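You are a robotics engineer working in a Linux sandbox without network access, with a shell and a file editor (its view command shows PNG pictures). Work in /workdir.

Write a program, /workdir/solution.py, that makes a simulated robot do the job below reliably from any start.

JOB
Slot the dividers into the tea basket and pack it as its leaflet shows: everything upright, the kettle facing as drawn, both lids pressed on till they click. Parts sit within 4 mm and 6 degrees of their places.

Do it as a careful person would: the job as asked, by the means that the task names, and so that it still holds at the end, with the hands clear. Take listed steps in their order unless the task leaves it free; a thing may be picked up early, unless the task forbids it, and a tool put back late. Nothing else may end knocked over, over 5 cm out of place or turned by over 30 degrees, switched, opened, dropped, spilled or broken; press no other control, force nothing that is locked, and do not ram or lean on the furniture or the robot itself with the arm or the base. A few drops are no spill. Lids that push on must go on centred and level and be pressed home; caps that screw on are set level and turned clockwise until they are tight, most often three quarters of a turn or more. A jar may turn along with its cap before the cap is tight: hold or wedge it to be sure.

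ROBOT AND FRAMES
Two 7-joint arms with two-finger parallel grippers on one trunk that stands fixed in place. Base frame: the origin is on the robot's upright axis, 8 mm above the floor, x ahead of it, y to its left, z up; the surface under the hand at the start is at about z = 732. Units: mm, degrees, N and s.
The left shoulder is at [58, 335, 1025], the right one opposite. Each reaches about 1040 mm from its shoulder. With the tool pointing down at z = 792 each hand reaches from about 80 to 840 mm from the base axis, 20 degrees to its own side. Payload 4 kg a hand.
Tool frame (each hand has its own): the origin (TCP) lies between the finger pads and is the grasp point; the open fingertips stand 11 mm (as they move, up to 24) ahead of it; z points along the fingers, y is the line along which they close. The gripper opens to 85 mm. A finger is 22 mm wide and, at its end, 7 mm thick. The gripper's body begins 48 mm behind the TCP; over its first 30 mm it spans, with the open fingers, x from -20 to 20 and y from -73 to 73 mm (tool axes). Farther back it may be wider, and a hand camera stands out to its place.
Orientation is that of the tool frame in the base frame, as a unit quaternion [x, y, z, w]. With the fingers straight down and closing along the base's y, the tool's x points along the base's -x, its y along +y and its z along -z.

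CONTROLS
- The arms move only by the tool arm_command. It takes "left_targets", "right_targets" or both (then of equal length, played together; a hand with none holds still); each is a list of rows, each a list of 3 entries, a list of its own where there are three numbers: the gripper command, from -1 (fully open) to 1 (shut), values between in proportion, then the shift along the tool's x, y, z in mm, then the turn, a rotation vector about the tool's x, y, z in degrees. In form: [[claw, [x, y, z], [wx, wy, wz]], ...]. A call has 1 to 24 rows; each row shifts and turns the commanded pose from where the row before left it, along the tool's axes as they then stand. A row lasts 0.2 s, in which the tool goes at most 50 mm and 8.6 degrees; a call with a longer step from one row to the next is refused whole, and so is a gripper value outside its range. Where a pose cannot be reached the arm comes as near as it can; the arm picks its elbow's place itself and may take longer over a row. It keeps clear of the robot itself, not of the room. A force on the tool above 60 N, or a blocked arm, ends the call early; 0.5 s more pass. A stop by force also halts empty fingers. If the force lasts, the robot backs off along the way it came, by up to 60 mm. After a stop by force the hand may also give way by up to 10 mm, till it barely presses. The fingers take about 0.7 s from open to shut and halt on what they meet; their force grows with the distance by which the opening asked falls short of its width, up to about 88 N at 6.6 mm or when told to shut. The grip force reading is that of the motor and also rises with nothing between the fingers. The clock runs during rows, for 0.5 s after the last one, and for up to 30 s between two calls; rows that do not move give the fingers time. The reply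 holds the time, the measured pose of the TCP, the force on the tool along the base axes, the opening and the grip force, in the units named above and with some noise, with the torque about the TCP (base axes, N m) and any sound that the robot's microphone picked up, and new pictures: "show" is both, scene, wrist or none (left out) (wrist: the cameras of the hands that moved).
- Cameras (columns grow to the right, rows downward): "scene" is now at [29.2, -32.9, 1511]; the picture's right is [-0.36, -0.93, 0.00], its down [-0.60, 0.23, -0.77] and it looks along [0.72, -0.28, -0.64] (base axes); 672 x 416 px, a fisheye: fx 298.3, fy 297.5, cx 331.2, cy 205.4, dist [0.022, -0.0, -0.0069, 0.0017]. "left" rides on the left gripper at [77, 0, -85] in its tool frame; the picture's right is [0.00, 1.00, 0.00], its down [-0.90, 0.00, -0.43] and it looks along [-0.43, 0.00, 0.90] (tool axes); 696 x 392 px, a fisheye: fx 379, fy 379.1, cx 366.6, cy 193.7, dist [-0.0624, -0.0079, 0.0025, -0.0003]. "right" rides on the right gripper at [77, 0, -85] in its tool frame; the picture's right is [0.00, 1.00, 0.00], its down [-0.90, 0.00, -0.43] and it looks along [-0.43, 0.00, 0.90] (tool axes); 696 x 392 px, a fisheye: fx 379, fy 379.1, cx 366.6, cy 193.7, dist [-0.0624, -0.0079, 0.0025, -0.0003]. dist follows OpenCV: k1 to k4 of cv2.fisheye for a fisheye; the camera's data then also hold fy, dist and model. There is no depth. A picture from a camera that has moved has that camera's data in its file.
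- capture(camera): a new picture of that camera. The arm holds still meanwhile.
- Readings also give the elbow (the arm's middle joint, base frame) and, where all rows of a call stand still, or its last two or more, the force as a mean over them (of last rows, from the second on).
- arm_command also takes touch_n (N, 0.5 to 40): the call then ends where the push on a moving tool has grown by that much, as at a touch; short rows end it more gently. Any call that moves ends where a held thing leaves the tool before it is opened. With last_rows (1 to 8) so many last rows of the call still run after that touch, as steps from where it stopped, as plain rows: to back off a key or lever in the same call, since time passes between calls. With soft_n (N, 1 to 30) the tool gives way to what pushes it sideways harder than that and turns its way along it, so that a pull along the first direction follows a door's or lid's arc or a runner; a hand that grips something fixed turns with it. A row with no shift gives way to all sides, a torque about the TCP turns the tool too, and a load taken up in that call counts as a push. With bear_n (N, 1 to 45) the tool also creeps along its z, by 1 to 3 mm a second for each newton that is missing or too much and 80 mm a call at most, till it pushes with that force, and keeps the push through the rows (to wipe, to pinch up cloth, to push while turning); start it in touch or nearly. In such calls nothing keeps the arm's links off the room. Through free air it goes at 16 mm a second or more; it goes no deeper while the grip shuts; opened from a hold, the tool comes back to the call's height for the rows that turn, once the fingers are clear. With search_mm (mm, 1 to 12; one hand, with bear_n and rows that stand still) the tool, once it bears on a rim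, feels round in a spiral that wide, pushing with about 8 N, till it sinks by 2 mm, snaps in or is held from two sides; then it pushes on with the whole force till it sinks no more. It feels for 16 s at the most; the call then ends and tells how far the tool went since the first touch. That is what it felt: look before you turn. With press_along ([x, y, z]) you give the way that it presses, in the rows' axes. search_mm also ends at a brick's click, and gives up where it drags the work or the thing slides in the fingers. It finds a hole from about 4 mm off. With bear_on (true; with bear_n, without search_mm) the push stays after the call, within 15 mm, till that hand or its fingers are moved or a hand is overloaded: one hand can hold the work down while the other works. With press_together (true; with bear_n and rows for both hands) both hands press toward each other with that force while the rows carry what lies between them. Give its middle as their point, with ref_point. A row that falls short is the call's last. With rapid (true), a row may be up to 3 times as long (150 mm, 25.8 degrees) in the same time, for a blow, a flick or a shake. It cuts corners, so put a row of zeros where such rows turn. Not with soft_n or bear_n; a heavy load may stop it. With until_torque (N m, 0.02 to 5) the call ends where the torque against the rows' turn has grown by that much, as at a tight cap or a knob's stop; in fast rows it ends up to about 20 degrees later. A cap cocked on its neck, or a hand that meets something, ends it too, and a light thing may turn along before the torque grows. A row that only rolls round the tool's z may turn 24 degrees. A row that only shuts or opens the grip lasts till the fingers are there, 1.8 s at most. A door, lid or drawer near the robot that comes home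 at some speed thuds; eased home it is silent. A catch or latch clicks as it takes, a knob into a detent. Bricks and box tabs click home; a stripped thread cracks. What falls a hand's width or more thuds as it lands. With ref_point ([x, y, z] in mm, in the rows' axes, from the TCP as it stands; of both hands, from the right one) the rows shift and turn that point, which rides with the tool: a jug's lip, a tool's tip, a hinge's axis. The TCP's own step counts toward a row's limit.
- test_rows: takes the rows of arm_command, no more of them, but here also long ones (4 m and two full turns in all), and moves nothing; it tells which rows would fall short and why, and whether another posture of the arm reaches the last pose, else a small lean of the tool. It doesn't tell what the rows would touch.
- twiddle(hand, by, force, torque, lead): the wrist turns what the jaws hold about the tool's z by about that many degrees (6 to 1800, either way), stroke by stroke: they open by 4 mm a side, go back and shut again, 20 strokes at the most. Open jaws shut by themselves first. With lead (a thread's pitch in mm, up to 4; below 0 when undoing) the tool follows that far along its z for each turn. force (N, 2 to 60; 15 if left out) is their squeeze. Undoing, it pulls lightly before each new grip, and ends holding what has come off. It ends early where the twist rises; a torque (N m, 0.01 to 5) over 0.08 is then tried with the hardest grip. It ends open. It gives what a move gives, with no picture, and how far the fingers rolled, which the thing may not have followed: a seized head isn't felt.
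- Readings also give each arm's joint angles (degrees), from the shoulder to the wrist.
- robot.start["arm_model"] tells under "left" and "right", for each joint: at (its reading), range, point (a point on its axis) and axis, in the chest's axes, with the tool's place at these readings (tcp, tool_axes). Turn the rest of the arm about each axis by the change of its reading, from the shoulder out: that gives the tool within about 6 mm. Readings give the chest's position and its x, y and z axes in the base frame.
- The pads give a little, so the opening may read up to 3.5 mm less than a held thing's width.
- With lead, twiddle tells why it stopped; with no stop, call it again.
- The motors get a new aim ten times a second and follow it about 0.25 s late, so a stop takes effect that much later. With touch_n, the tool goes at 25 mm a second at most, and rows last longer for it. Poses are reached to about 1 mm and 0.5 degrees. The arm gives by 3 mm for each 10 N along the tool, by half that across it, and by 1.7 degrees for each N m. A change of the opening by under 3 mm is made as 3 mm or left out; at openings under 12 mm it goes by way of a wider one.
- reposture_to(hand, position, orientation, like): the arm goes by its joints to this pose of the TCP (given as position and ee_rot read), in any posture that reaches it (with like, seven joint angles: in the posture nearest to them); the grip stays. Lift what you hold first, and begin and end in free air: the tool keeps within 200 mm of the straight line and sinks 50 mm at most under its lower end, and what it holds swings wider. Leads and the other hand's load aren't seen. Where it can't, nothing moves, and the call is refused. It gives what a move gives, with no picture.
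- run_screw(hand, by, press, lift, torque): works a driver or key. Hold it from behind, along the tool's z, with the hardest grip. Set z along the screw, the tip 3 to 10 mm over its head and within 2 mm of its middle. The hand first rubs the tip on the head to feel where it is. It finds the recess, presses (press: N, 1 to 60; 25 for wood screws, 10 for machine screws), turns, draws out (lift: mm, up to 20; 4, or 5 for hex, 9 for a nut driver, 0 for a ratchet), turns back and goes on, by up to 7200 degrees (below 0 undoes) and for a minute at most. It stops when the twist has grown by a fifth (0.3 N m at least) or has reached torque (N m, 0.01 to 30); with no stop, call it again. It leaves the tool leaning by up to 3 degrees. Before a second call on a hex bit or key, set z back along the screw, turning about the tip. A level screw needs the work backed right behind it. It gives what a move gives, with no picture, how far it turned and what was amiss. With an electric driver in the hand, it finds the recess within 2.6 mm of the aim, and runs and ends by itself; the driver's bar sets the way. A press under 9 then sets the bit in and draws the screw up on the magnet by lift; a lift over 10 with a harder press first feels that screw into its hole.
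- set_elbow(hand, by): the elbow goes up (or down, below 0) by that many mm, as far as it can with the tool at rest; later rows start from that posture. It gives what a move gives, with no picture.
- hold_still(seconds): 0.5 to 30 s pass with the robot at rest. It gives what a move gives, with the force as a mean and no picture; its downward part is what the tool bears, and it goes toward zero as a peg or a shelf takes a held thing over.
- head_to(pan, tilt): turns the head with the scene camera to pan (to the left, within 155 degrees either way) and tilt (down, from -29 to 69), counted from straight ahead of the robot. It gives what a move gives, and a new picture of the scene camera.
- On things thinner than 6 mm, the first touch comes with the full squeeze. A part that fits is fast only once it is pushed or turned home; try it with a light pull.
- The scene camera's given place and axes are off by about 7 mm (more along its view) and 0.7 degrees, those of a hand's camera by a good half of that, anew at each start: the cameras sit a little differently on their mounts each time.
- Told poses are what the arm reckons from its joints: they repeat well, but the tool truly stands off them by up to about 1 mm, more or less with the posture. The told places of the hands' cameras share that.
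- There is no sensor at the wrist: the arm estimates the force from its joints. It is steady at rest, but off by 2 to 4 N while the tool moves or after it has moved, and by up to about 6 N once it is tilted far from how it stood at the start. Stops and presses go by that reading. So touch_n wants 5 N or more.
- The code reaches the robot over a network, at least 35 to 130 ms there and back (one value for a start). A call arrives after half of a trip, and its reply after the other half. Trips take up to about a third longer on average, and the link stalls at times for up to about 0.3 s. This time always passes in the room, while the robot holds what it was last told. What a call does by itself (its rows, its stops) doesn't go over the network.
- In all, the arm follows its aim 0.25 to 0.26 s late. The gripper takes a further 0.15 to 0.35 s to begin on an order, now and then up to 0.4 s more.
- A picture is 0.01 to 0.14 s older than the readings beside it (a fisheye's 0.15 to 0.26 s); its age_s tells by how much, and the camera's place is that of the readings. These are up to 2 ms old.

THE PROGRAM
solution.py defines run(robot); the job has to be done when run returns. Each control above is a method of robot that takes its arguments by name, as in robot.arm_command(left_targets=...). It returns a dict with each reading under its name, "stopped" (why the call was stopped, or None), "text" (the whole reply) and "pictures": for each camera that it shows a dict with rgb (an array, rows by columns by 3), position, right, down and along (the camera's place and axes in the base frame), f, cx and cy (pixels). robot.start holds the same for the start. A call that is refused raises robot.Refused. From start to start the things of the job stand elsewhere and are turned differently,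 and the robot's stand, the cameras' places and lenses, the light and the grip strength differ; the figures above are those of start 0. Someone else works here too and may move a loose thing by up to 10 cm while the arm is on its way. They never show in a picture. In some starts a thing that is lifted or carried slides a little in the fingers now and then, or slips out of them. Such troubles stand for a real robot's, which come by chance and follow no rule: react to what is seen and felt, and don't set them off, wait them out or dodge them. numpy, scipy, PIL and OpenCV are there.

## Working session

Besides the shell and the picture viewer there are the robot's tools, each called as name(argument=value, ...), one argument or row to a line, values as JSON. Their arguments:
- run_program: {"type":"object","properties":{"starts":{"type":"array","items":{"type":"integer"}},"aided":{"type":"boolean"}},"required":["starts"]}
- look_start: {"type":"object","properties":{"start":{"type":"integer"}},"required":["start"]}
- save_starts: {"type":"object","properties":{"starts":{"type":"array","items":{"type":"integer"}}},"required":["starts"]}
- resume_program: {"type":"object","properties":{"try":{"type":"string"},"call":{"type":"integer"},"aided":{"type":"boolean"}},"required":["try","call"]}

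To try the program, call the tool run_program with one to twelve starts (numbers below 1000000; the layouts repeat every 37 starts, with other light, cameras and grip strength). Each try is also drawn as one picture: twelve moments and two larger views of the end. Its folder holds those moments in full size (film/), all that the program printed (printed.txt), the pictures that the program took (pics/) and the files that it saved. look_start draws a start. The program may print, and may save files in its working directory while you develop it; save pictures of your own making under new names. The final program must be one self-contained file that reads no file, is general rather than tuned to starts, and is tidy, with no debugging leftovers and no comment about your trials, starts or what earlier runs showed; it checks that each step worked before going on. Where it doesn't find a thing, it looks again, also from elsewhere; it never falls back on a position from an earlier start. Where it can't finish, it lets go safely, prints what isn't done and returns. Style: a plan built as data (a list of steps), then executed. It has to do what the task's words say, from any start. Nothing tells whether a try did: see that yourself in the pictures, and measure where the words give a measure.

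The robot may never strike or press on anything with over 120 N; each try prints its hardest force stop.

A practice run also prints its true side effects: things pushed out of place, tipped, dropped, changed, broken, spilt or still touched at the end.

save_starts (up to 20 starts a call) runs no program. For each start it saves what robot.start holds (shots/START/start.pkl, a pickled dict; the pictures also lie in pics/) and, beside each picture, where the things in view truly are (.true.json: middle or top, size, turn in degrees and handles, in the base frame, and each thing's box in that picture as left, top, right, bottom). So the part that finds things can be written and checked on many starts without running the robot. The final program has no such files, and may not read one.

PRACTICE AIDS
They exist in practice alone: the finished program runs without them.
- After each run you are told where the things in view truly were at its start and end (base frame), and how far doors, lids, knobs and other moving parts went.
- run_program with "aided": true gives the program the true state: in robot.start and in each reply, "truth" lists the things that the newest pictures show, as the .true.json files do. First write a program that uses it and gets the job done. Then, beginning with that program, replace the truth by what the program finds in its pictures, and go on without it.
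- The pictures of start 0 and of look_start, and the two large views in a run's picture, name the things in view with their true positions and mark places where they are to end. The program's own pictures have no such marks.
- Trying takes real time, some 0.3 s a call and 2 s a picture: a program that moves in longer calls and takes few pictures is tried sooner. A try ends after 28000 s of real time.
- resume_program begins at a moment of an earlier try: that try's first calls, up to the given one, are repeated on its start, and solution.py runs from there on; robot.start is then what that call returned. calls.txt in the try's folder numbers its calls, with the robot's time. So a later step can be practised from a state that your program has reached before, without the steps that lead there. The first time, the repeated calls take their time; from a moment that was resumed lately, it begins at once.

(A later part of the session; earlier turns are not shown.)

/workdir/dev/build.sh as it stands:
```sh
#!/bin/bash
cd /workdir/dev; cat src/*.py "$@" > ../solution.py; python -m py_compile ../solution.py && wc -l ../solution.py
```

```bash
cd /workdir/dev; cat src/45_hand.py src/48_find.py
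```

```text
# ---------------------------------------------------------------- motion

HOVER = 60
DRIFT = 10                      # how far the elbow may stray from its reckoned way in one row
LIGHT_GRIP = 1.8
LIGHT_SQUEEZES = (0.5, 0.7, 0.7, 0.8, 0.8, 0.9, 0.9, 1, 1, 1, 1.1, 1.1)
HARDEST_PRESS = 49


class Hand:
    """One arm with its gripper and camera. Its setbacks are the poses at which something went wrong."""

    def __init__(self, robot, name, room):
        start = robot.start
        chest = shift(*start["chest position"])
        chest[:3, :3] = np.transpose(start["chest axes"])
        self.robot, self.name, self.room = robot, name, room
        self.side = 1 if name == "left" else -1
        self.arm = Arm(start["arm_model"][name], chest)
        self.home = self.lookout = shift(370, 335 * self.side, 1070) @ turn(z=70 * self.side) @ DOWN
        self.mount, self.claw, self.parked = np.eye(4), -1.0, False
        self.grasp, self.clicked, self.aim, self.setbacks = None, False, None, []
        self.read(start)
        self.at_rest = self.arm.skeleton(self.angles[None])[0]
        room.hands.append(self)

    def read(self, reply):
        self.pose = shift(*reply[self.name + "_position"])
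        self.pose[:3, :3] = Rotation.from_quat(reply[self.name + "_ee_rot"]).as_matrix()
        self.angles = np.array(reply[self.name + "_joint angles"])
        self.gap = float(np.clip(reply[self.name + "_finger_gap"], 0, 85.4))
        self.force = np.array(reply[self.name + "_wrist_force"])
        self.grip = reply[self.name + "_finger_force"]
        self.clicked |= "snap" in str(reply.get("heard"))
        return reply

    @property
    def other(self):
        return next(hand for hand in self.room.hands if hand is not self)

    @property
    def load(self):
        return next((part for part in self.room.parts if part.carrier is self), None)

    @property
    def grips(self):
        return self.grip > 0.8 and self.gap > 1.6

    @contextlib.contextmanager
    def noting_setbacks(self):
        try:
            yield
        except Trouble:
            self.setbacks.append(self.aim)
            raise

    def cloud(self):
        """Points all over the gripper and its load, in the tool's frame."""
        cloud, load = gripper(round(self.gap)).cloud, self.load
        return np.vstack([cloud, apply(load.local, load.shape.cloud)]) if load else cloud

    def order(self, control, **arguments):
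        """Use one of the robot's controls; returns why it was stopped, if it was."""
        try:
            return self.read(getattr(self.robot, control)(**arguments))["stopped"]
        except self.robot.Refused as refusal:
            raise Trouble(f"the {self.name} arm refuses: {refusal}") from refusal

    def rows(self, rows, **options):
        return self.order("arm_command", **{self.name + "_targets": rows}, **options)

    def rest(self, count=1, **options):
        return self.rows([[self.claw, [0, 0, 0], [0, 0, 0]]] * count, **options)

    def set_gap(self, gap):
        self.claw = float(np.clip(1 - gap / 42.5, -1, 1))
        self.rest()

    def close_on(self, kind, width):
        """Shut the fingers on a thing; on a frail one by degrees, each time anew, till they just hold it."""
        for squeeze in LIGHT_SQUEEZES if kind.frail else ():
            self.set_gap(width - squeeze)
            self.rest(2)
            if self.grip > LIGHT_GRIP:
                return
            self.set_gap(width + 5)
        self.set_gap(width - kind.squeeze)
        self.rest(2)

    def look(self):
        self.rest()
        view = View(self.robot.capture(camera=self.name)["pictures"][self.name], self.mount,
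                    [Body(fingers(round(self.gap)), self.pose)])
        view.gap = self.gap
        if self.load:
            view.screens.append(Body(self.load.shape, self.load.pose))
        return view

    def play(self, path, **options):
        """Go through closely spaced poses; returns why the arm stopped early, if it did."""
        for first in range(0, len(path), 24):
            poses = np.array([self.pose, *path[first:first + 24]])
            steps = inv(poses[:-1]) @ poses[1:]
            stopped = self.rows([[self.claw, step[:3, 3].tolist(), rotation_vector(step).tolist()] for step in steps],
                                **options)
            if stopped:
                return stopped
        return None

    def margin(self, angles):
        """Above zero where a posture keeps off the joints' ends, the room and the other arm."""
        return np.minimum(self.arm.slack(angles), self.room.arm_room(self, angles) / 3)

    def postures(self, pose):
        """The postures in which the arm can take a pose, as (how awkward it is, joint angles)."""
        postures = self.arm.postures(pose)
        margins = self.margin(postures) if len(postures) else []
        return [(12 / margin + rank / 3, postures[rank]) for rank, margin in enumerate(margins) if margin > 1.5]

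    def postures_near(self, pose, angles, limit=np.inf):
        """The postures for a pose that differ from these angles by less than limit, the best first."""
        rated = [(strain, np.abs(posture - angles).max(), posture) for strain, posture in self.postures(pose)]
        return [posture for _, change, posture in sorted(rated, key=lambda r: r[0] + r[1] / 40) if change < limit]

    def strain(self, *poses):
        """How awkward the worst of these poses is for the arm; infinite if it can't be taken."""
        worst = 0
        for pose in poses:
            if worst < np.inf:
                worst = max(worst, min((strain for strain, _ in self.postures(pose)), default=np.inf))
        return worst

    def raised(self, angles, z):
        """A like posture with the tool at least this high, drawn toward the shoulder as far as its reach demands."""
        pose = self.arm.forward(angles[None])[0][0]
        inward = unit((self.arm.shoulder - pose[:3, 3])[:2])
        poses = [shift(*inward * distance) @ at_height(pose, z) for distance in range(0, 200, 30) if z > pose[2, 3] + 6]
        return next((posture for pose in poses for posture in self.postures_near(pose, angles, 70)), angles)

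    def routes(self, goal, lowest):
        """The stops of ways to a pose, as postures: first those that cross above the height lowest."""
        low = min(self.pose[2, 3], goal[2, 3])
        tiers = max(low, lowest) + np.array([0, 25, 60, 110, 180]), np.arange(low, lowest, 40)[::-1]
        hub = self.arm.postures(shift(450, 200 * self.side, 1050) @ DOWN)[0]
        ends = self.postures_near(goal, self.angles)[:3]
        for levels, by_hub in itertools.product(tiers, (False, True)):
            for end, z in itertools.product(ends, levels):
                up, over = self.raised(self.angles, z), self.raised(end, z)
                turning = [np.r_[hub[:6], stop[6]] for stop in (up, over) if by_hub]
                yield [self.angles, up, *turning, over, end]

    def way_to(self, goal):
        """The postures, one for each row, of the first route to a pose that is clear."""
        cloud = self.cloud()

        def gaps(poses):
            return self.room.gaps(swept(poses, cloud), [self.load])

        ends = gaps([self.pose, goal])
        wanted = np.minimum(ends ** 2 / 36, ends - 3)
        hang = max(-(cloud @ pose[2, :3]).min() for pose in (self.pose, goal))
        across = np.linalg.norm((goal - self.pose)[:2, 3]) > 30
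        lowest = self.room.skyline(self.pose[:3, 3], goal[:3, 3]) + hang + 25 if across else 0
        for stops in self.routes(goal, lowest):
            track = self.arm.track(stops)
            margins = self.margin(track)
            if margins.min() > min(margins[0], 1) - 1 and (gaps(self.arm.forward(track)[0]) > wanted).all():
                return track[2::2]
        raise Trouble(f"the {self.name} hand finds no clear way")

    def keeps_to(self, track, path):
        """For how many rows the arm, which picks its elbow's place itself, can be trusted to stay on a track."""
        angles = self.angles[None]
        for row, (planned, pose, least) in enumerate(zip(track, path, np.minimum(self.margin(track), 8) - 3)):
            before, (angles, miss) = angles, self.arm.approach(angles, pose, 3)
            strays = np.abs(angles - before).max() > 28 or np.abs(angles - planned).max() > 70 or miss[0] > 3
            if strays or self.margin(angles)[0] < least or self.room.arm_room(self, angles)[0] < DRIFT * (row - 2):
                return row
        return len(track)

    def swing_elbow(self, angles):
        quaternion = Rotation.from_matrix(self.pose[:3, :3]).as_quat()
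        self.order("reposture_to", hand=self.name, position=self.pose[:3, 3].tolist(),
                   orientation=quaternion.tolist(), like=angles.tolist())

    def go(self, goal, precise=True):
        """Travel to a pose, with the other arm out of the way."""
        if not self.other.parked:
            self.other.park()
        self.parked = False
        self.travel(goal)
        if precise:
            self.settle(goal)

    def travel(self, goal):
        easier = self.postures_near(self.pose, self.angles, 100)
        if easier and self.margin(self.angles[None])[0] < 0:
            self.swing_elbow(easier[0])
        track = self.way_to(goal)
        path = [*self.arm.forward(track)[0][:-1], goal]
        while path:
            count = max(self.keeps_to(track, path), 1)
            stopped = self.play(path[:count])
            if stopped:
                raise Trouble(f"the {self.name} hand was stopped: {stopped}")
            planned, track, path = track[count - 1], track[count:], path[count:]
            if path and not self.keeps_to(track, path[:1]):
                self.swing_elbow(planned)

    def look_at(self, point, distance, yaw, pitch=22):
        """A picture of a point; the hand leans toward its shoulder if it can't get there otherwise."""
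        hinge = unit(np.cross([0, 0, 1], self.arm.shoulder - point))
        for lean, farther in itertools.product((0, 12, 24, 36), (0, 50)):
            pose = (shift(*point) @ turn(*lean * hinge) @ turn(z=yaw) @ turn(y=180 - pitch)
                    @ shift(z=-distance - farther) @ inv(CAMERA))
            if self.strain(pose) < 4 and self.room.gaps(apply(pose, self.cloud()), [self.load]).min() > 20:
                self.go(pose, precise=False)
                return self.look()
        return None

    def choose_home(self, work):
        """Park from now on well away from this point but watching it, in a way that is easy for the arm."""
        def cost(home):
            lookout = facing(home, work)
            nearness = 380 - np.linalg.norm(lookout[:2, 3] - work[:2])
            return self.strain(home, lookout) + max(nearness, 0) / 60 + max(-nearness, 0) / 300

        self.home = min((shift(x, y * self.side, 1070) @ turn(z=yaw * self.side) @ DOWN
                         for x in (370, 310, 250, 200) for y in (335, 395, 455) for yaw in (200, 230, 260)), key=cost)
        self.lookout, self.parked = facing(self.home, work), False

    def park(self):
        self.travel(self.home if self.load else self.lookout)
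        self.stay()

    def stay(self):
        """Let the other arm work around this one as it stands."""
        self.parked, self.at_rest = True, self.arm.skeleton(self.angles[None])[0]

    def settle(self, goal):
        """Make up for what a move has left."""
        for _ in range(2):
            distance, angle = difference(self.pose, goal)
            if distance > 0.6 or angle > 0.3:
                self.play(between(self.pose, goal))

    def slide(self, goal, touch=None):
        """Move straight to a pose nearby; returns why the hand stopped short, if it did."""
        step = max(difference(self.pose, goal)[0] / 23, 4 if touch else 20)
        return self.play(between(self.pose, goal, step), **({"touch_n": touch} if touch else {}))

    def back_out(self):
        """Draw the empty fingers back and open them, even if the robot halts as the thing stays behind."""
        goal = self.pose @ shift(z=-HOVER)
        if "left the tool" in str(self.slide(goal)):
            self.slide(goal)
        self.set_gap(85)

    def withdraw(self):
        """Back away from the work: upward with a load, else along the opened fingers."""
        low = self.pose[2, 3] < self.home[2, 3] - 90
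        if self.load and low:
            self.slide(shift(z=HOVER) @ self.pose)
        elif low:
            self.set_gap(self.gap + 8)
            self.back_out()
        elif not self.load:
            self.set_gap(85)

    def press(self):
        """Push straight down, step by step, till something clicks or the push is spent; then ease off."""
        start, pushed = self.pose, np.zeros(6)
        for _ in range(20):
            way = (self.pose - start)[:3, 3]
            if self.clicked or self.force[2] > HARDEST_PRESS or way[2] < -7:
                break
            step = np.r_[np.r_[-0.8 * way[:2], -2.5] @ self.pose[:3, :3], rotation_vector(inv(self.pose) @ start) / 2]
            if self.rows([[self.claw, step[:3].tolist(), step[3:].tolist()]]):
                return
            pushed += step
        back = (np.r_[(self.pose - start)[:3, 3] @ self.pose[:3, :3], 0, 0, 0] - pushed) / 4
        self.rows([[self.claw, back[:3].tolist(), back[3:].tolist()]] * 4)


# ---------------------------------------------------------------- finding things in pictures

Find = namedtuple("Find", "score kind pose")

LEVEL, SHOVED, LOOSE = (4, 4, 0, 0, 0, 4), (12, 12, 0, 0, 0, 6), (4, 4, 4, 6, 6, 6)
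SEATED, SLIDING = (1, 0.7, 1, 0, 0, 0), (3, 0.7, 3, 1, 5, 1)
SURE, LIKELY, POSSIBLE, GONE = 0.72, 0.45, 0.38, 0.33
STAGES = ("standing", "astray", "lying", "propped", "dropped")


def spaced(low, high, step):
    """The middles of equal stretches, none longer than step, that fill a range."""
    ends = np.linspace(low, high, int(np.ceil((high - low) / step)) + 1)
    return (ends[1:] + ends[:-1]) / 2


def laid(shape, pose, point):
    """The pose moved so that the shape's middle is over the point and its lowest corner level with it."""
    body = Body(shape, pose)
    return shift(*point - np.r_[middle(body)[:2], heights(body)[0]]) @ pose


def search(shape, poses, views, reach, spread, others=(), reaches=(8, 3, 1.5), keep=3, plausible=lambda pose: True):
    """The best fits of a shape that start within reach of one of the poses, as (match, pose)."""
    starts = []
    for _, pose in sorted((scan(Body(shape, pose), views, reach) for pose in poses), key=lambda found: -found[0])[:400]:
        new = len(starts) < keep and all(np.any(np.array(difference(pose, start)) > (12, 20)) for start in starts)
        if new and plausible(pose):
            starts.append(pose)
    return sorted((fit(Body(shape, pose), views, spread, others, reaches=reaches) for pose in starts),
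                  key=lambda found: -found[0])


def fit_lengthwise(body, views, spread, others, axes=np.eye(4)):
    """Fit a divider from several starts along its length, as its long edges match at any of them."""
    fits = {x: fit(Body(body.shape, body.pose @ shift(x)), views, spread, others, axes) for x in range(-30, 31, 10)}
    return fits[max(fits, key=lambda x: fits[x][0] - 0.04 * (x != 0))]


def stands_out(body, views, others):
    """How much more often the colour just beyond a flat body's top is unlike its usual one than that along its rim."""
    top, shares = body.shape.points[body.shape.points[:, 2] == 0], []
    for view in views:
        rim, beyond = (np.log(colours(apply(body.pose, top + margin * top / (top.max(0) + 1)), [view], others))
                       for margin in (-12, 22))
        if len(rim) and len(beyond):
            off_rim, off_beyond = (np.linalg.norm(these - np.median(rim, 0), axis=1) for these in (rim, beyond))
            limit = np.median(off_beyond) / 2
            shares.append(np.mean(off_beyond > limit) - np.mean(off_rim > limit))
    return np.mean(shares or [0])


def yaws(symmetry):
    return [turn(z=yaw) for yaw in np.arange(0, 360 / symmetry, 15)]


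def lifted(spots, *lifts):
    return [spot @ shift(z=lift) for spot in spots for lift in lifts]


def stances(kind, room, stage, focus):
    """Poses from which to seek a kind of thing at one of the STAGES; a dropped one is sought near the focus."""
    board, basket = room.one(BOARD).pose, room.one(BASKET).pose
    xs, ys = spaced(-430, 430, 80), spaced(-160, 160, 80)
    on_board = [board @ shift(x, y) for x in xs for y in ys]
    on_board = [spot for spot in on_board if (np.abs((inv(basket) @ spot)[:2, 3]) > (125, 80)).any()]
    beside = [board @ shift(x, y, -10) for x in [-470, *xs, 470, 550] for y in [-200, *ys, 200]
              if abs(x) > 430 or abs(y) > 160]
    inside = [basket @ shift(x, y, FLOOR) for x in spaced(-120, 120, 80) for y in (-40, 40)]
    edges = ([board @ shift(x, 160 * side, -10) @ turn(z=90 * side) for x in xs for side in (1, -1)]
             + [board @ shift(430, y, -10) for y in ys])
    near = lifted([at_height(shift(*focus) @ shift(x, y), board[2, 3]) for x in (-80, 0, 80) for y in (-80, 0, 80)],
                  3, 18, 33, 48, 63)
    upright, lying = yaws(kind.symmetry), [yaw @ rest for yaw in yaws(1) for rest in kind.rests]
    tipped = [yaw @ turn(*share * rotation_vector(rest))
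              for yaw in yaws(1) for rest in kind.rests or [turn(y=60)] for share in (0.3, 0.65)]
    choices = {"standing": [(on_board, upright)],
               "astray": [(beside + inside, upright), (edges, [turn(y=16) @ yaw for yaw in upright])],
               "lying": [(beside + on_board + inside, lying)],
               "propped": [(beside + inside, [yaw @ turn(y=60) for yaw in yaws(1) if kind.rests])],
               "dropped": [(near, tipped + lying + upright)]}
    if kind in DIVIDERS:
        fine = [turn(z=yaw) for yaw in range(0, 360, 6)]
        choices = {"standing": [([board @ shift(x, 0, STAND_FLOOR) for x in xs[:3]], [turn(z=90)])],
                   "astray": [(lifted(on_board, STAND_FLOOR), fine[10:21]), (inside, fine[:16:15])],
                   "lying": [(beside + on_board + inside, [yaw @ turn(x=90) for yaw in fine[:30]])],
                   "propped": [(lifted(on_board + inside, 6), [yaw @ turn(x=40) for yaw in fine])],
                   "dropped": [(near, [yaw @ turn(x=lean) for yaw in fine[:30] for lean in (90, 58, 28, 0, -28, -58)]),
                               (near[::5], [yaw @ turn(y=slope) @ turn(x=lean)
                                            for yaw in fine for slope in (20, 40) for lean in (0, 90)])]}
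    return [laid(kind.shape, spot @ attitude, spot[:3, 3])
            for spots, attitudes in choices[stage] for spot in spots for attitude in attitudes]


def distances(body, other):
    """How far points all over a body are from another one."""
    return other.shape.distance(apply(inv(other.pose) @ body.pose, body.shape.cloud))


def overlaps(body, others):
    return any(np.mean(distances(body, other) < -2) > 0.04 for other in others)


def looks_right(kind, pose, views, others):
    """Whether a thing at this pose would be fairly well in sight, and the pictures show its hue there."""
    body = Body(kind.shape, pose)
    hues = (hue(body, lowest, views, others) for lowest in {0, kind.hue_from})
    return ((not kind.hue or any(np.linalg.norm(seen - kind.hue) < 0.36 for seen in hues))
            and exposure(body, views, others) > 0.3 * exposure(body, views, []))


def rate(kind, pose, views, others):
    """How surely a thing of this kind is at this pose: about 1 for certain, 0 where it can't be."""
    body = Body(kind.shape, pose)
    solid = [other for other in others if not (kind in DIVIDERS and other.kind in (STAND, *DIVIDERS))]
    if not looks_right(kind, pose, views, others) or overlaps(body, solid):
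        return 0.0
    return match(body, views, others) / (0.8 if kind in DIVIDERS and tilt(pose) > 35 else kind.clarity)


def settled(kind, pose, views, room, others):
    """The pose refitted flat on what is under it, if the pictures agree with that."""
    body = Body(kind.shape, pose)
    centre, up = middle(body), pose[2, :3]
    ground = room.ground(centre)
    wanted = max(((rest @ spin)[2, :3] for rest in (np.eye(4), *kind.rests) for spin in alike(kind)), key=up.dot)
    if up @ wanted < np.cos(np.radians(13)) or abs(heights(body)[0] - ground) > 5.5:
        return pose
    flat = laid(kind.shape, pose @ turn(*np.degrees(np.cross(wanted, up))), np.r_[centre[:2], ground])
    score, flat = fit(Body(kind.shape, flat), views, LEVEL, others, reaches=(4, 1.5))
    return flat if score > 0.82 * match(body, views, others) else pose


def seek(kind, poses, views, room, reach=44, on_others=False):
    """Finds of a kind of thing that start from these poses, beside the known things or also on them."""
    others, finds = room.screening(), []
    for view in views:
        view.blot_out(room.of(LEAFLET) if on_others else others)
    spread = LEVEL if kind in DIVIDERS and tilt(poses[0]) < 1 else LOOSE
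    for _, pose in search(kind.shape, poses, views, reach, spread, others, keep=12 if on_others else 6,
                          plausible=lambda pose: not on_others or looks_right(kind, pose, views, others)):
        if kind in DIVIDERS:
            _, pose = fit_lengthwise(Body(kind.shape, pose), views, spread, others)
        pose = settled(kind, pose, views, room, others)
        if kind in DIVIDERS and tilt(pose) > 35:
            turned = pose @ shift(*2 * kind.shape.middle) @ turn(y=180)
            pose = max(pose, turned, key=lambda pose: match(Body(kind.shape, pose), views, others))
        finds.append(Find(rate(kind, pose, views, others), kind, pose))
    return finds


def refit(part, views, room):
    """Bring a part's pose up to date; returns whether the pictures bear it out.

    It keeps its height and tilt unless several pictures speak against that.
    """
    others, axes = room.screening(part), part.pose if part.carrier in room.hands else np.eye(4)
    score, pose = fit(part, views, LEVEL, others, axes)
    if score < SURE * part.kind.clarity:
        wide_score, wide = fit(part, views, SHOVED, others, axes, (18, 6, 3, 1.5))
        if wide_score > 1.1 * score + 0.1:
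            score, pose = wide_score, wide
    if part.kind is not BASKET:
        loose_score, loose = fit(Body(part.shape, pose), views, LOOSE, others)
        if len(views) > 1 and loose_score > 1.1 * score + 0.1:
            score, pose = loose_score, loose
        elif loose_score > 1.4 * score + 0.1 and max(difference(pose, loose)) > 5:
            return False
    if score > GONE * part.kind.clarity:
        part.set(pose, part.carrier)
    return score > GONE * part.kind.clarity


def refit_load(hand, view, room):
    """Find out, from the hand's own view and one from the side, whether its load has slid in the fingers."""
    load, basket, aside = hand.load, room.one(BASKET), hand.other.look()
    aside.screens.append(Body(gripper(round(hand.gap)), hand.pose))
    score, pose = fit(basket, [aside], (2, 2, 2, 0, 0, 0), [load, *room.screening(basket)], reaches=(4, 1.5))
    if score > LIKELY:
        aside.told = basket.pose @ inv(pose) @ aside.told
    view.screens.pop()
    views, refine = ([aside], fit_lengthwise) if load.kind in DIVIDERS else ([aside, view], fit)
    score, pose = refine(load, views, SLIDING, room.screening(), hand.pose)
    if score > 1.2 * fit(load, views, SEATED, room.screening(), hand.pose, (1.5,))[0] + 0.03:
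        load.set(pose, hand)
```

```bash
cd /workdir/dev; cat src/50_survey.py; cat x_run.py
```

```text
# ---------------------------------------------------------------- looking around

# Where each hand looks, in the board's frame (x to the robot's right, y away from it), and from which side.
SURVEY = {"left": [(-100, -130, 0), (-340, -60, 0), (-310, 40, 70)],
          "right": [(120, -140, 0), (330, -150, 0), (300, 80, 0), (460, 90, -20), (450, -20, -80)]}


class Surveyor:
    """Fills the room with what the cameras show."""

    def __init__(self, robot, room):
        self.robot, self.room = robot, room
        self.ready, self.rounds, self.close_ups = False, 0, []

    def get_bearings(self):
        """Find the furniture and the basket, calibrate the hands' cameras, and find the parts."""
        room = self.room
        room.parts = room.of(TRUNK, WALL)
        for hand in room.hands:
            hand.park()
        self.overview()
        basket, board = room.one(BASKET), room.one(BOARD)
        for hand in room.hands:
            hand.choose_home(middle(basket) + [0, 0, 50])
        close, views = [], []
        for hand in room.hands:
            rough = basket.pose
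            close += self.calibrate(hand)
            if not views:
                board.set(basket.pose @ inv(rough) @ board.pose)
            views += self.survey(hand)
        ends = [basket.pose @ turn(z=yaw) for yaw in (0, 180)]
        basket.set(max(ends, key=lambda pose: match(Body(RIBS, pose), close, [basket])))
        self.find_furniture(close + views, 2)
        self.ready = True
        self.take_stock(close + views, middle(basket))
        if room.missing():
            self.search_everywhere()

    def overview(self):
        """The basket and the furniture, roughly, from the head's camera."""
        room = self.room
        for pan, tilt_down in ((0, 55), (-15, 50), (15, 60)):
            view = View(self.robot.head_to(pan=pan, tilt=tilt_down)["pictures"]["scene"], np.eye(4))
            view.blot_out([])
            poses = [shift(x, y, 745) @ turn(z=yaw) for x in spaced(350, 850, 100) for y in spaced(-300, 300, 100)
                     for yaw in range(-180, 0, 6)]
            score, pose = search(BASKET.shape, poses, [view], 52, (5, 5, 8, 0, 0, 3), reaches=(12, 6, 3))[0]
            if score > 0.33:
                break
        else:
            raise Trouble("the basket is not to be seen")
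        basket = room.add(BASKET, pose)
        room.add(BASKET_FLOOR, pose, basket)
        board = room.add(BOARD, shift(*pose[:3, 3]) @ turn(z=-90))
        room.add(TABLE, board.pose, board)
        room.add(LEAFLET, board.pose, board)
        self.find_furniture([view], 40)

    def find_furniture(self, views, twist):
        """Find the board under the basket, which may be turned so far from its known pose, the wall and the leaflet."""
        room = self.room
        basket, board = room.one(BASKET), room.one(BOARD)
        for view in views:
            view.blot_out([basket])
        poses = [shift(x, y) @ at_height(board.pose, basket.pose[2, 3]) @ turn(z=yaw)
                 for x in spaced(-150, 150, 60) for y in spaced(-150, 150, 60) for yaw in range(-twist, twist + 1, 2)]
        found = search(BOARD.shape, poses, views, 32, (5, 5, 0, 0, 0, 1), [basket], (12, 4, 2), keep=10)
        board.set(max(found, key=lambda f: f[0] + stands_out(Body(BOARD.shape, f[1]), views, [basket]))[1])
        for view in views:
            view.blot_out([basket, board])
        walls = [shift(x) @ turn(z=yaw) for x in spaced(520, 720, 40) for yaw in range(-6, 7, 2)]
        leaflets = [shift(x, y, -10) @ turn(z=yaw) for x in spaced(0, 320, 80) for y in (220, 300)
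                    for yaw in range(-12, 13, 3)]
        for kind, places, reach in ((WALL, walls, 20), (LEAFLET, leaflets, 40)):
            found = search(kind.shape, [board.pose @ place for place in places], views, reach, (4, 4, 0, 0, 0, 1.5),
                           [basket], (12, 6, 3))
            room.one(kind).set(found[0][1], board)

    def calibrate(self, hand):
        """Find a hand camera's error by looking at the basket from three sides."""
        basket = self.room.one(BASKET)
        hand.mount[:] = np.eye(4)
        views = [hand.look_at(middle(basket), 280, yaw * hand.side) for yaw in (180, 90, 10)]
        views = [view for view in views if view]
        if len(views) > 1:
            self.seek_basket(views[-1:], 30, 4)
            basket.set(calibrate(hand.mount, basket, views, ()))
            if min(match(basket, [view]) for view in views) > 0.5:
                return views
        raise Trouble(f"the {hand.name} camera could not be calibrated")

    def seek_basket(self, views, reach, twist):
        basket = self.room.one(BASKET)
        for view in views:
            view.blot_out([])
        offsets = spaced(-reach, reach, 60)
        poses = [shift(x, y) @ basket.pose @ turn(z=yaw) for x in offsets for y in offsets
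                 for yaw in range(-twist, twist + 1, 2)]
        basket.set(search(BASKET.shape, poses, views, 32, (4, 4, 0, 0, 0, 2))[0][1])

    def survey(self, hand):
        """Pictures of a hand's side of the table, from other angles in each round."""
        board, aside = self.room.one(BOARD).pose, (0, 40, -40)[self.rounds % 3]
        views = [hand.look_at(apply(board, np.array([x, y, 30])), 330, heading(board) + 90 + yaw + aside)
                 for x, y, yaw in SURVEY[hand.name]]
        return [view for view in views if view]

    def look_round(self, point, distance, count=3):
        """Pictures of a point from several sides."""
        hands = sorted(self.room.hands, key=lambda hand: -hand.side * point[1])
        hand = next((hand for hand in hands if not hand.load), hands[0])
        views = []
        for yaw in (10, 90, 170, 50, 130, 220):
            if len(views) < count:
                views += filter(None, [hand.look_at(point, distance, yaw * hand.side)])
        return views

    def look_again(self, point):
        """Find out how things now stand near a point, and farther off if something has gone."""
        views = self.look_round(point, 300)
        self.review(views)
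        self.take_stock(views, point, (STAGES[0], STAGES[-1], *STAGES[1:-1]))
        if self.room.missing():
            self.search_everywhere()

    def search_everywhere(self):
        self.rounds += 1
        centre = middle(self.room.one(BASKET))
        views = self.look_round(centre, 300, 2) + [view for hand in self.room.hands for view in self.survey(hand)]
        self.review(views)
        self.take_stock(views, centre)

    def review(self, views):
        """Bring the known things up to date, and forget those that are no longer where they were."""
        room = self.room
        basket = room.one(BASKET)
        if exposure(basket, views, room.screening(basket)) > 150 and match(basket, views, room.screening(basket)) < 0.4:
            self.seek_basket(views, 120, 24)
        for part in [basket, *room.of(*PACKED)]:
            if part.carrier in room.hands or part.carrier and part.kind in DIVIDERS:
                continue
            shows = exposure(part, views, room.screening(part)) > max(30, 0.35 * exposure(part, views, []))
            if shows and not refit(part, views, room) and part is not basket:
                room.parts.remove(part)

    def take_stock(self, views, focus, stages=STAGES):
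        """Seek the missing things in these pictures, and look closer at what is in doubt."""
        room, doubts, self.close_ups = self.room, [], []
        for stage in stages:
            kinds = room.missing()
            while kinds:
                finds = [find for kind in kinds for find in
                         seek(kind, stances(kind, room, stage, focus), views, room, on_others=stage == "dropped")]
                doubts += finds
                added = [find.kind for find in sorted(finds, key=lambda find: -find.score) if self.accept(find, views)]
                kinds = [kind for kind in room.missing() if kind in added]
        for find in sorted(doubts, key=lambda find: -find.score):
            if find.kind in room.missing() and rate(find.kind, find.pose, views, room.screening()) > POSSIBLE:
                self.examine(find)
        racked = [part for part in room.of(*DIVIDERS) if part.carrier is None and tilt(part.pose) < 1]
        if len(racked) == sum(step.kind in DIVIDERS for step in PLAN):
            centre = np.mean([part.pose[:3, 3] for part in racked], 0)
            room.parts = [part for part in room.parts if part.kind is not STAND]
            room.add(STAND, shift(*centre) @ shift(z=-STAND_FLOOR) @ turn(z=heading(racked[0].pose)))

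    def accept(self, find, views):
        """Enter a find in the room if it is sure; one that doesn't stand upright gets a closer look first."""
        if find.kind not in self.room.missing() or rate(find.kind, find.pose, views, self.room.screening()) < SURE:
            return False
        if tilt(find.pose) > 1:
            return self.examine(find)
        self.room.add(find.kind, find.pose)
        return True

    def examine(self, find):
        """Look closely at a find, and enter it in the room if it holds up."""
        point = middle(Body(find.kind.shape, find.pose))
        views = next((views for aim, views in self.close_ups if np.linalg.norm(aim - point) < 60), None)
        if views is None:
            views = self.look_round(point, 230)
            self.close_ups.append((point, views))
        finds = seek(find.kind, [find.pose], views, self.room, reach=4) if views else []
        if finds and finds[0].score > (0.5 if self.rounds else 0.6):
            self.room.add(find.kind, finds[0].pose)
            return True
        return False




import pickle as _pk, time as _tm, traceback as _tb
_MOT=[]; _LOG=[]; _EV=[]; _CALLS=[0]; _T0=_tm.time(); _TRUTH=[None]; _PICS=[0]; _P=[None]; _SHORT=[]
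def _ps(p): return '(%.1f %.1f %.1f y%.1f t%.1f)'%(*p[:3,3],heading(p),tilt(p))
def _log(*a): print('c%d'%_CALLS[0],*a,file=open('long.txt','a'))
class _Spy:
    def __init__(s,r): s.r=r
    def __getattr__(s,n):
        a=getattr(s.r,n)
        if n not in('capture','head_to','arm_command','hold_still','reposture_to'): return a
        def f(**k):
            r=a(**k); _CALLS[0]+=1
            if n in('arm_command','reposture_to'): _MOT.append((_CALLS[0],n,k,{x:r[x] for x in r if x.split('_')[0] in('left','right')},r.get('stopped'),r.get('time_s')))
            if n in('capture','head_to'): _TRUTH[0]=r.get('truth'); s.pic=r['pictures']
            if r.get('stopped') and 'as much as was asked' not in r['stopped'] or r.get('heard'): _log('   !',r.get('stopped'),r.get('heard'))
            return r
        return f
def _snap(room): return [(p.kind.name,p.pose,p.carrier in room.hands) for p in room.parts]
_look=Hand.look
def _look2(self):
    l0=self.load.local if self.load else None
    v=_look(self); v.index=len(_LOG); p=self.robot.pic[self.name]
    _LOG.append(dict(hand=self.name,picture=dict(p,rgb=None),png=cv2.imencode('.jpg',p['rgb'][...,::-1],[1,98,cv2.IMWRITE_JPEG_SAMPLING_FACTOR,0x111111])[1],tool=self.pose,gap=self.gap,mount=self.mount.copy(),truth=_TRUTH[0],call=_CALLS[0],angles=self.angles,parts=_snap(self.room)))
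    return v
Hand.look=_look2
_refit_load=refit_load
def refit_load(hand,view,room):
    l0=hand.load.pose; m0=middle(hand.load); _refit_load(hand,view,room); l=hand.load.pose
    _log('   load',view.index,'m%.2f'%match(hand.load,[view]),'gap %.1f grip %.0f'%(hand.gap,hand.grip),*(('SLID',np.round((middle(hand.load)-m0)@hand.pose[:3,:3],1),np.round(rotation_vector(l@inv(l0))@hand.pose[:3,:3],1)) if np.abs(l-l0).max()>1e-6 else ()))
_refit=refit
def refit(part,views,room):
    p0=part.pose; ok=_refit(part,views,room)
    _log('   refit',part.kind.name,[v.index for v in views][:4],ok,'m%.2f'%match(part,views,room.screening(part)),'d%.1f/%.1f'%difference(p0,part.pose),_ps(part.local) if part.carrier else '')
    return ok
def _wrap(c,n,pre=None,post=None):
    g=getattr(c,n)
    def f(self,*a,**k):
        if pre: pre(self,*a,**k)
        try: r=g(self,*a,**k)
        except Trouble as e:
            if not hasattr(e,'seen'): e.seen=1; _log('TROUBLE',n,e); _SHORT.append('c%d %s'%(_CALLS[0],str(e)[:60]))
            raise
        if post: post(self,r,*a,**k)
        return r
    setattr(c,n,f)
_wrap(Packer,'advance',lambda s,st:_log('STEP',st.kind.name,'t%d'%(_tm.time()-_T0)))
_wrap(Packer,'grip',lambda s,m:_log(' pick',m.hand.name,'cost %.1f'%m.cost,_ps(m.part.pose),'tool',_ps(m.part.pose@m.grasp.pose),'->',_ps(m.goal@m.grasp.pose)),lambda s,r,m:_log('   gap %.1f grip %.0f'%(m.hand.gap,m.hand.grip)))
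_wrap(Packer,'lower',None,lambda s,r,h,c,p,sh:_log('   down',c.kind.name,np.round((h.load.pose-c.pose@p)[:3,3],1),'F',np.round(h.force)))
_wrap(Packer,'touch',None,lambda s,r,p,*a:_log('   touch',p.kind.name,r[0].name,'%.1f'%r[1]))
_wrap(Hand,'press',None,lambda s,r:_log('   pressed',s.clicked,np.round(s.force)))
_wrap(Hand,'slide',None,lambda s,r,g,touch=None:r and _log('   slide stop',np.round((s.pose-g)[:3,3],1),np.round(s.force)))
_wrap(Packer,'hand_over',lambda s,p,g:(_log('HANDOVER'),_SHORT.append('c%d handover'%_CALLS[0])))
_wrap(Packer,'inspect',lambda s,h:_log('INSPECT'))
_wrap(Packer,'recover',lambda s:_log('RECOVER'))
_wrap(Surveyor,'get_bearings',None,lambda s,r:_log('BEARINGS',[k.name for k in s.room.missing()],'t%d'%(_tm.time()-_T0)))
_wrap(Surveyor,'search_everywhere',lambda s:(_log('EVERYWHERE',[k.name for k in s.room.missing()]),_SHORT.append('c%d everywhere'%_CALLS[0])))
_wrap(Surveyor,'examine',None,lambda s,r,f:_log('  examine',f.kind.name,'%.2f'%f.score,_ps(f.pose),r,len(_LOG)-1))
_wrap(Room,'add',None,lambda s,r,k,p,c=None:_log('  add',k.name,_ps(p)))
_wrap(Packer,'__init__',lambda s,r:_P.__setitem__(0,s))
_seek=seek
def seek(kind,poses,views,room,**k):
    F=_seek(kind,poses,views,room,**k)
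    if F: _log('   seek',kind.name,len(poses),*['%.2f'%f.score for f in F])
    return F
_run=run
def run(robot):
    try: _run(_Spy(robot))
    except Exception: _log(_tb.format_exc()); print(_tb.format_exc()[-400:])
    finally:
        _pk.dump((robot.start['arm_model'],_MOT),open('mot.pkl','wb'))
        _pk.dump(dict(log=_LOG,parts=_snap(_P[0].room),mounts={h.name:h.mount for h in _P[0].hands},truth=robot.start.get('truth')),open('log.pkl','wb'))
        print('calls',_CALLS[0],'t%d'%(_tm.time()-_T0),'; '.join([x for x in _SHORT if 'dropped' not in x][:14]),len(_SHORT))
```

```bash
cd /workdir/dev; for i in $(seq 1 56); do if [ -s all0.time ]; then break; fi; sleep 10; done; cat all0.time; cat o1.txt o2.txt | cut -c1-200
```

```text
0 t71 rows1656 rep8 cup:r2L cup:r5U 
1 t15 rows1350 rep10 
2 t13 rows1327 rep28 pink lid:r11 
3 t75 rows1864 rep12 pink lid:r14 tissue p:r3L tissue p:r7U glass:r5U 
4 t14 rows1361 rep3 
5 t100 rows1730 rep5 sugar tu:r2L sugar tu:r5U glass:r3L glass:r5U 
6 t50 rows1570 rep11 sugar tu:r4L sugar tu:r7U pink lid:r12 
7 t11 rows1298 rep15 
19 t18 rows1402 rep17 yellow d:l9 pink lid:r11 
20 t15 rows1402 rep10 pink lid:r15 
21 t63 rows1664 rep14 cup:r4L cup:r6U 
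22 t17 rows1420 rep16 
23 t103 rows1757 rep12 sugar tu:r5L sugar tu:r8U glass:r3L glass:r5U 
24 t19 rows1354 rep4 yellow d:l13 sugar tu:r10 
25 t16 rows1504 rep7 
26 t13 rows1529 rep10 sugar tu:r11 
27 t54 rows1744 rep0 cup:r9 sugar tu:l10 pink lid:r10 tissue p:r3L tissue p:r6U tissue p:r13 
28 t69 rows1654 rep12 cup:r4L cup:r7U 
29 t20 rows1600 rep14 pink lid:r14 
30 t84 rows1820 rep17 sugar tu:r3L sugar tu:r6U glass:r2L glass:r5U !!glass: the right hand finds no clear way 
```

```bash
cd /workdir/dev; for i in $(seq 1 56); do if [ -s all0.time ]; then break; fi; sleep 10; done; cat all0.time; cat o1.txt o2.txt | cut -c1-200 | tail -n +9 | grep -v '^2[0-9] \|^19 '; ./build.sh x_run.py; cp -r src old/src_031
```

```text
8 t345 rows1822 rep8 glass:r26L glass:r5U glass:r2L glass:r5U 
9 t14 rows1352 rep8 
10 t77 rows1983 rep6 tissue p:r3L tissue p:r6U glass:r3L glass:r4U 
11 t69 rows1801 rep11 yellow d:r11 cup:r3L cup:r6U pink lid:r15 
12 t15 rows1424 rep15 sugar tu:r14 
13 t16 rows1343 rep10 pink lid:r10 
14 t81 rows2001 rep7 cup:r3L cup:r5U pink lid:r9 tissue p:r4L tissue p:r6U 
15 t129 rows1937 rep31 blue div:l11 tissue p:r5L tissue p:r7U glass:r3L glass:r5U 
16 t28 rows1418 rep8 yellow d:l13 
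30 t84 rows1820 rep17 sugar tu:r3L sugar tu:r6U glass:r2L glass:r5U !!glass: the right hand finds no clear way 
31 t125 rows1893 rep8 cup:r2L cup:r5U glass:r3L glass:r4U 
32 t66 rows1604 rep14 cup:r4L cup:r6U pink lid:r11 
33 t149 rows1899 rep17 cup:r2L cup:r5U tissue p:r5L tissue p:r6U 
34 t21 rows1353 rep2 
35 t14 rows1327 rep17 
36 t48 rows1086 rep12 !!pink lid: there is no way to move the pink lid !!pink lid: there is no way to move the pink lid FAIL 
2186 ../solution.py
```

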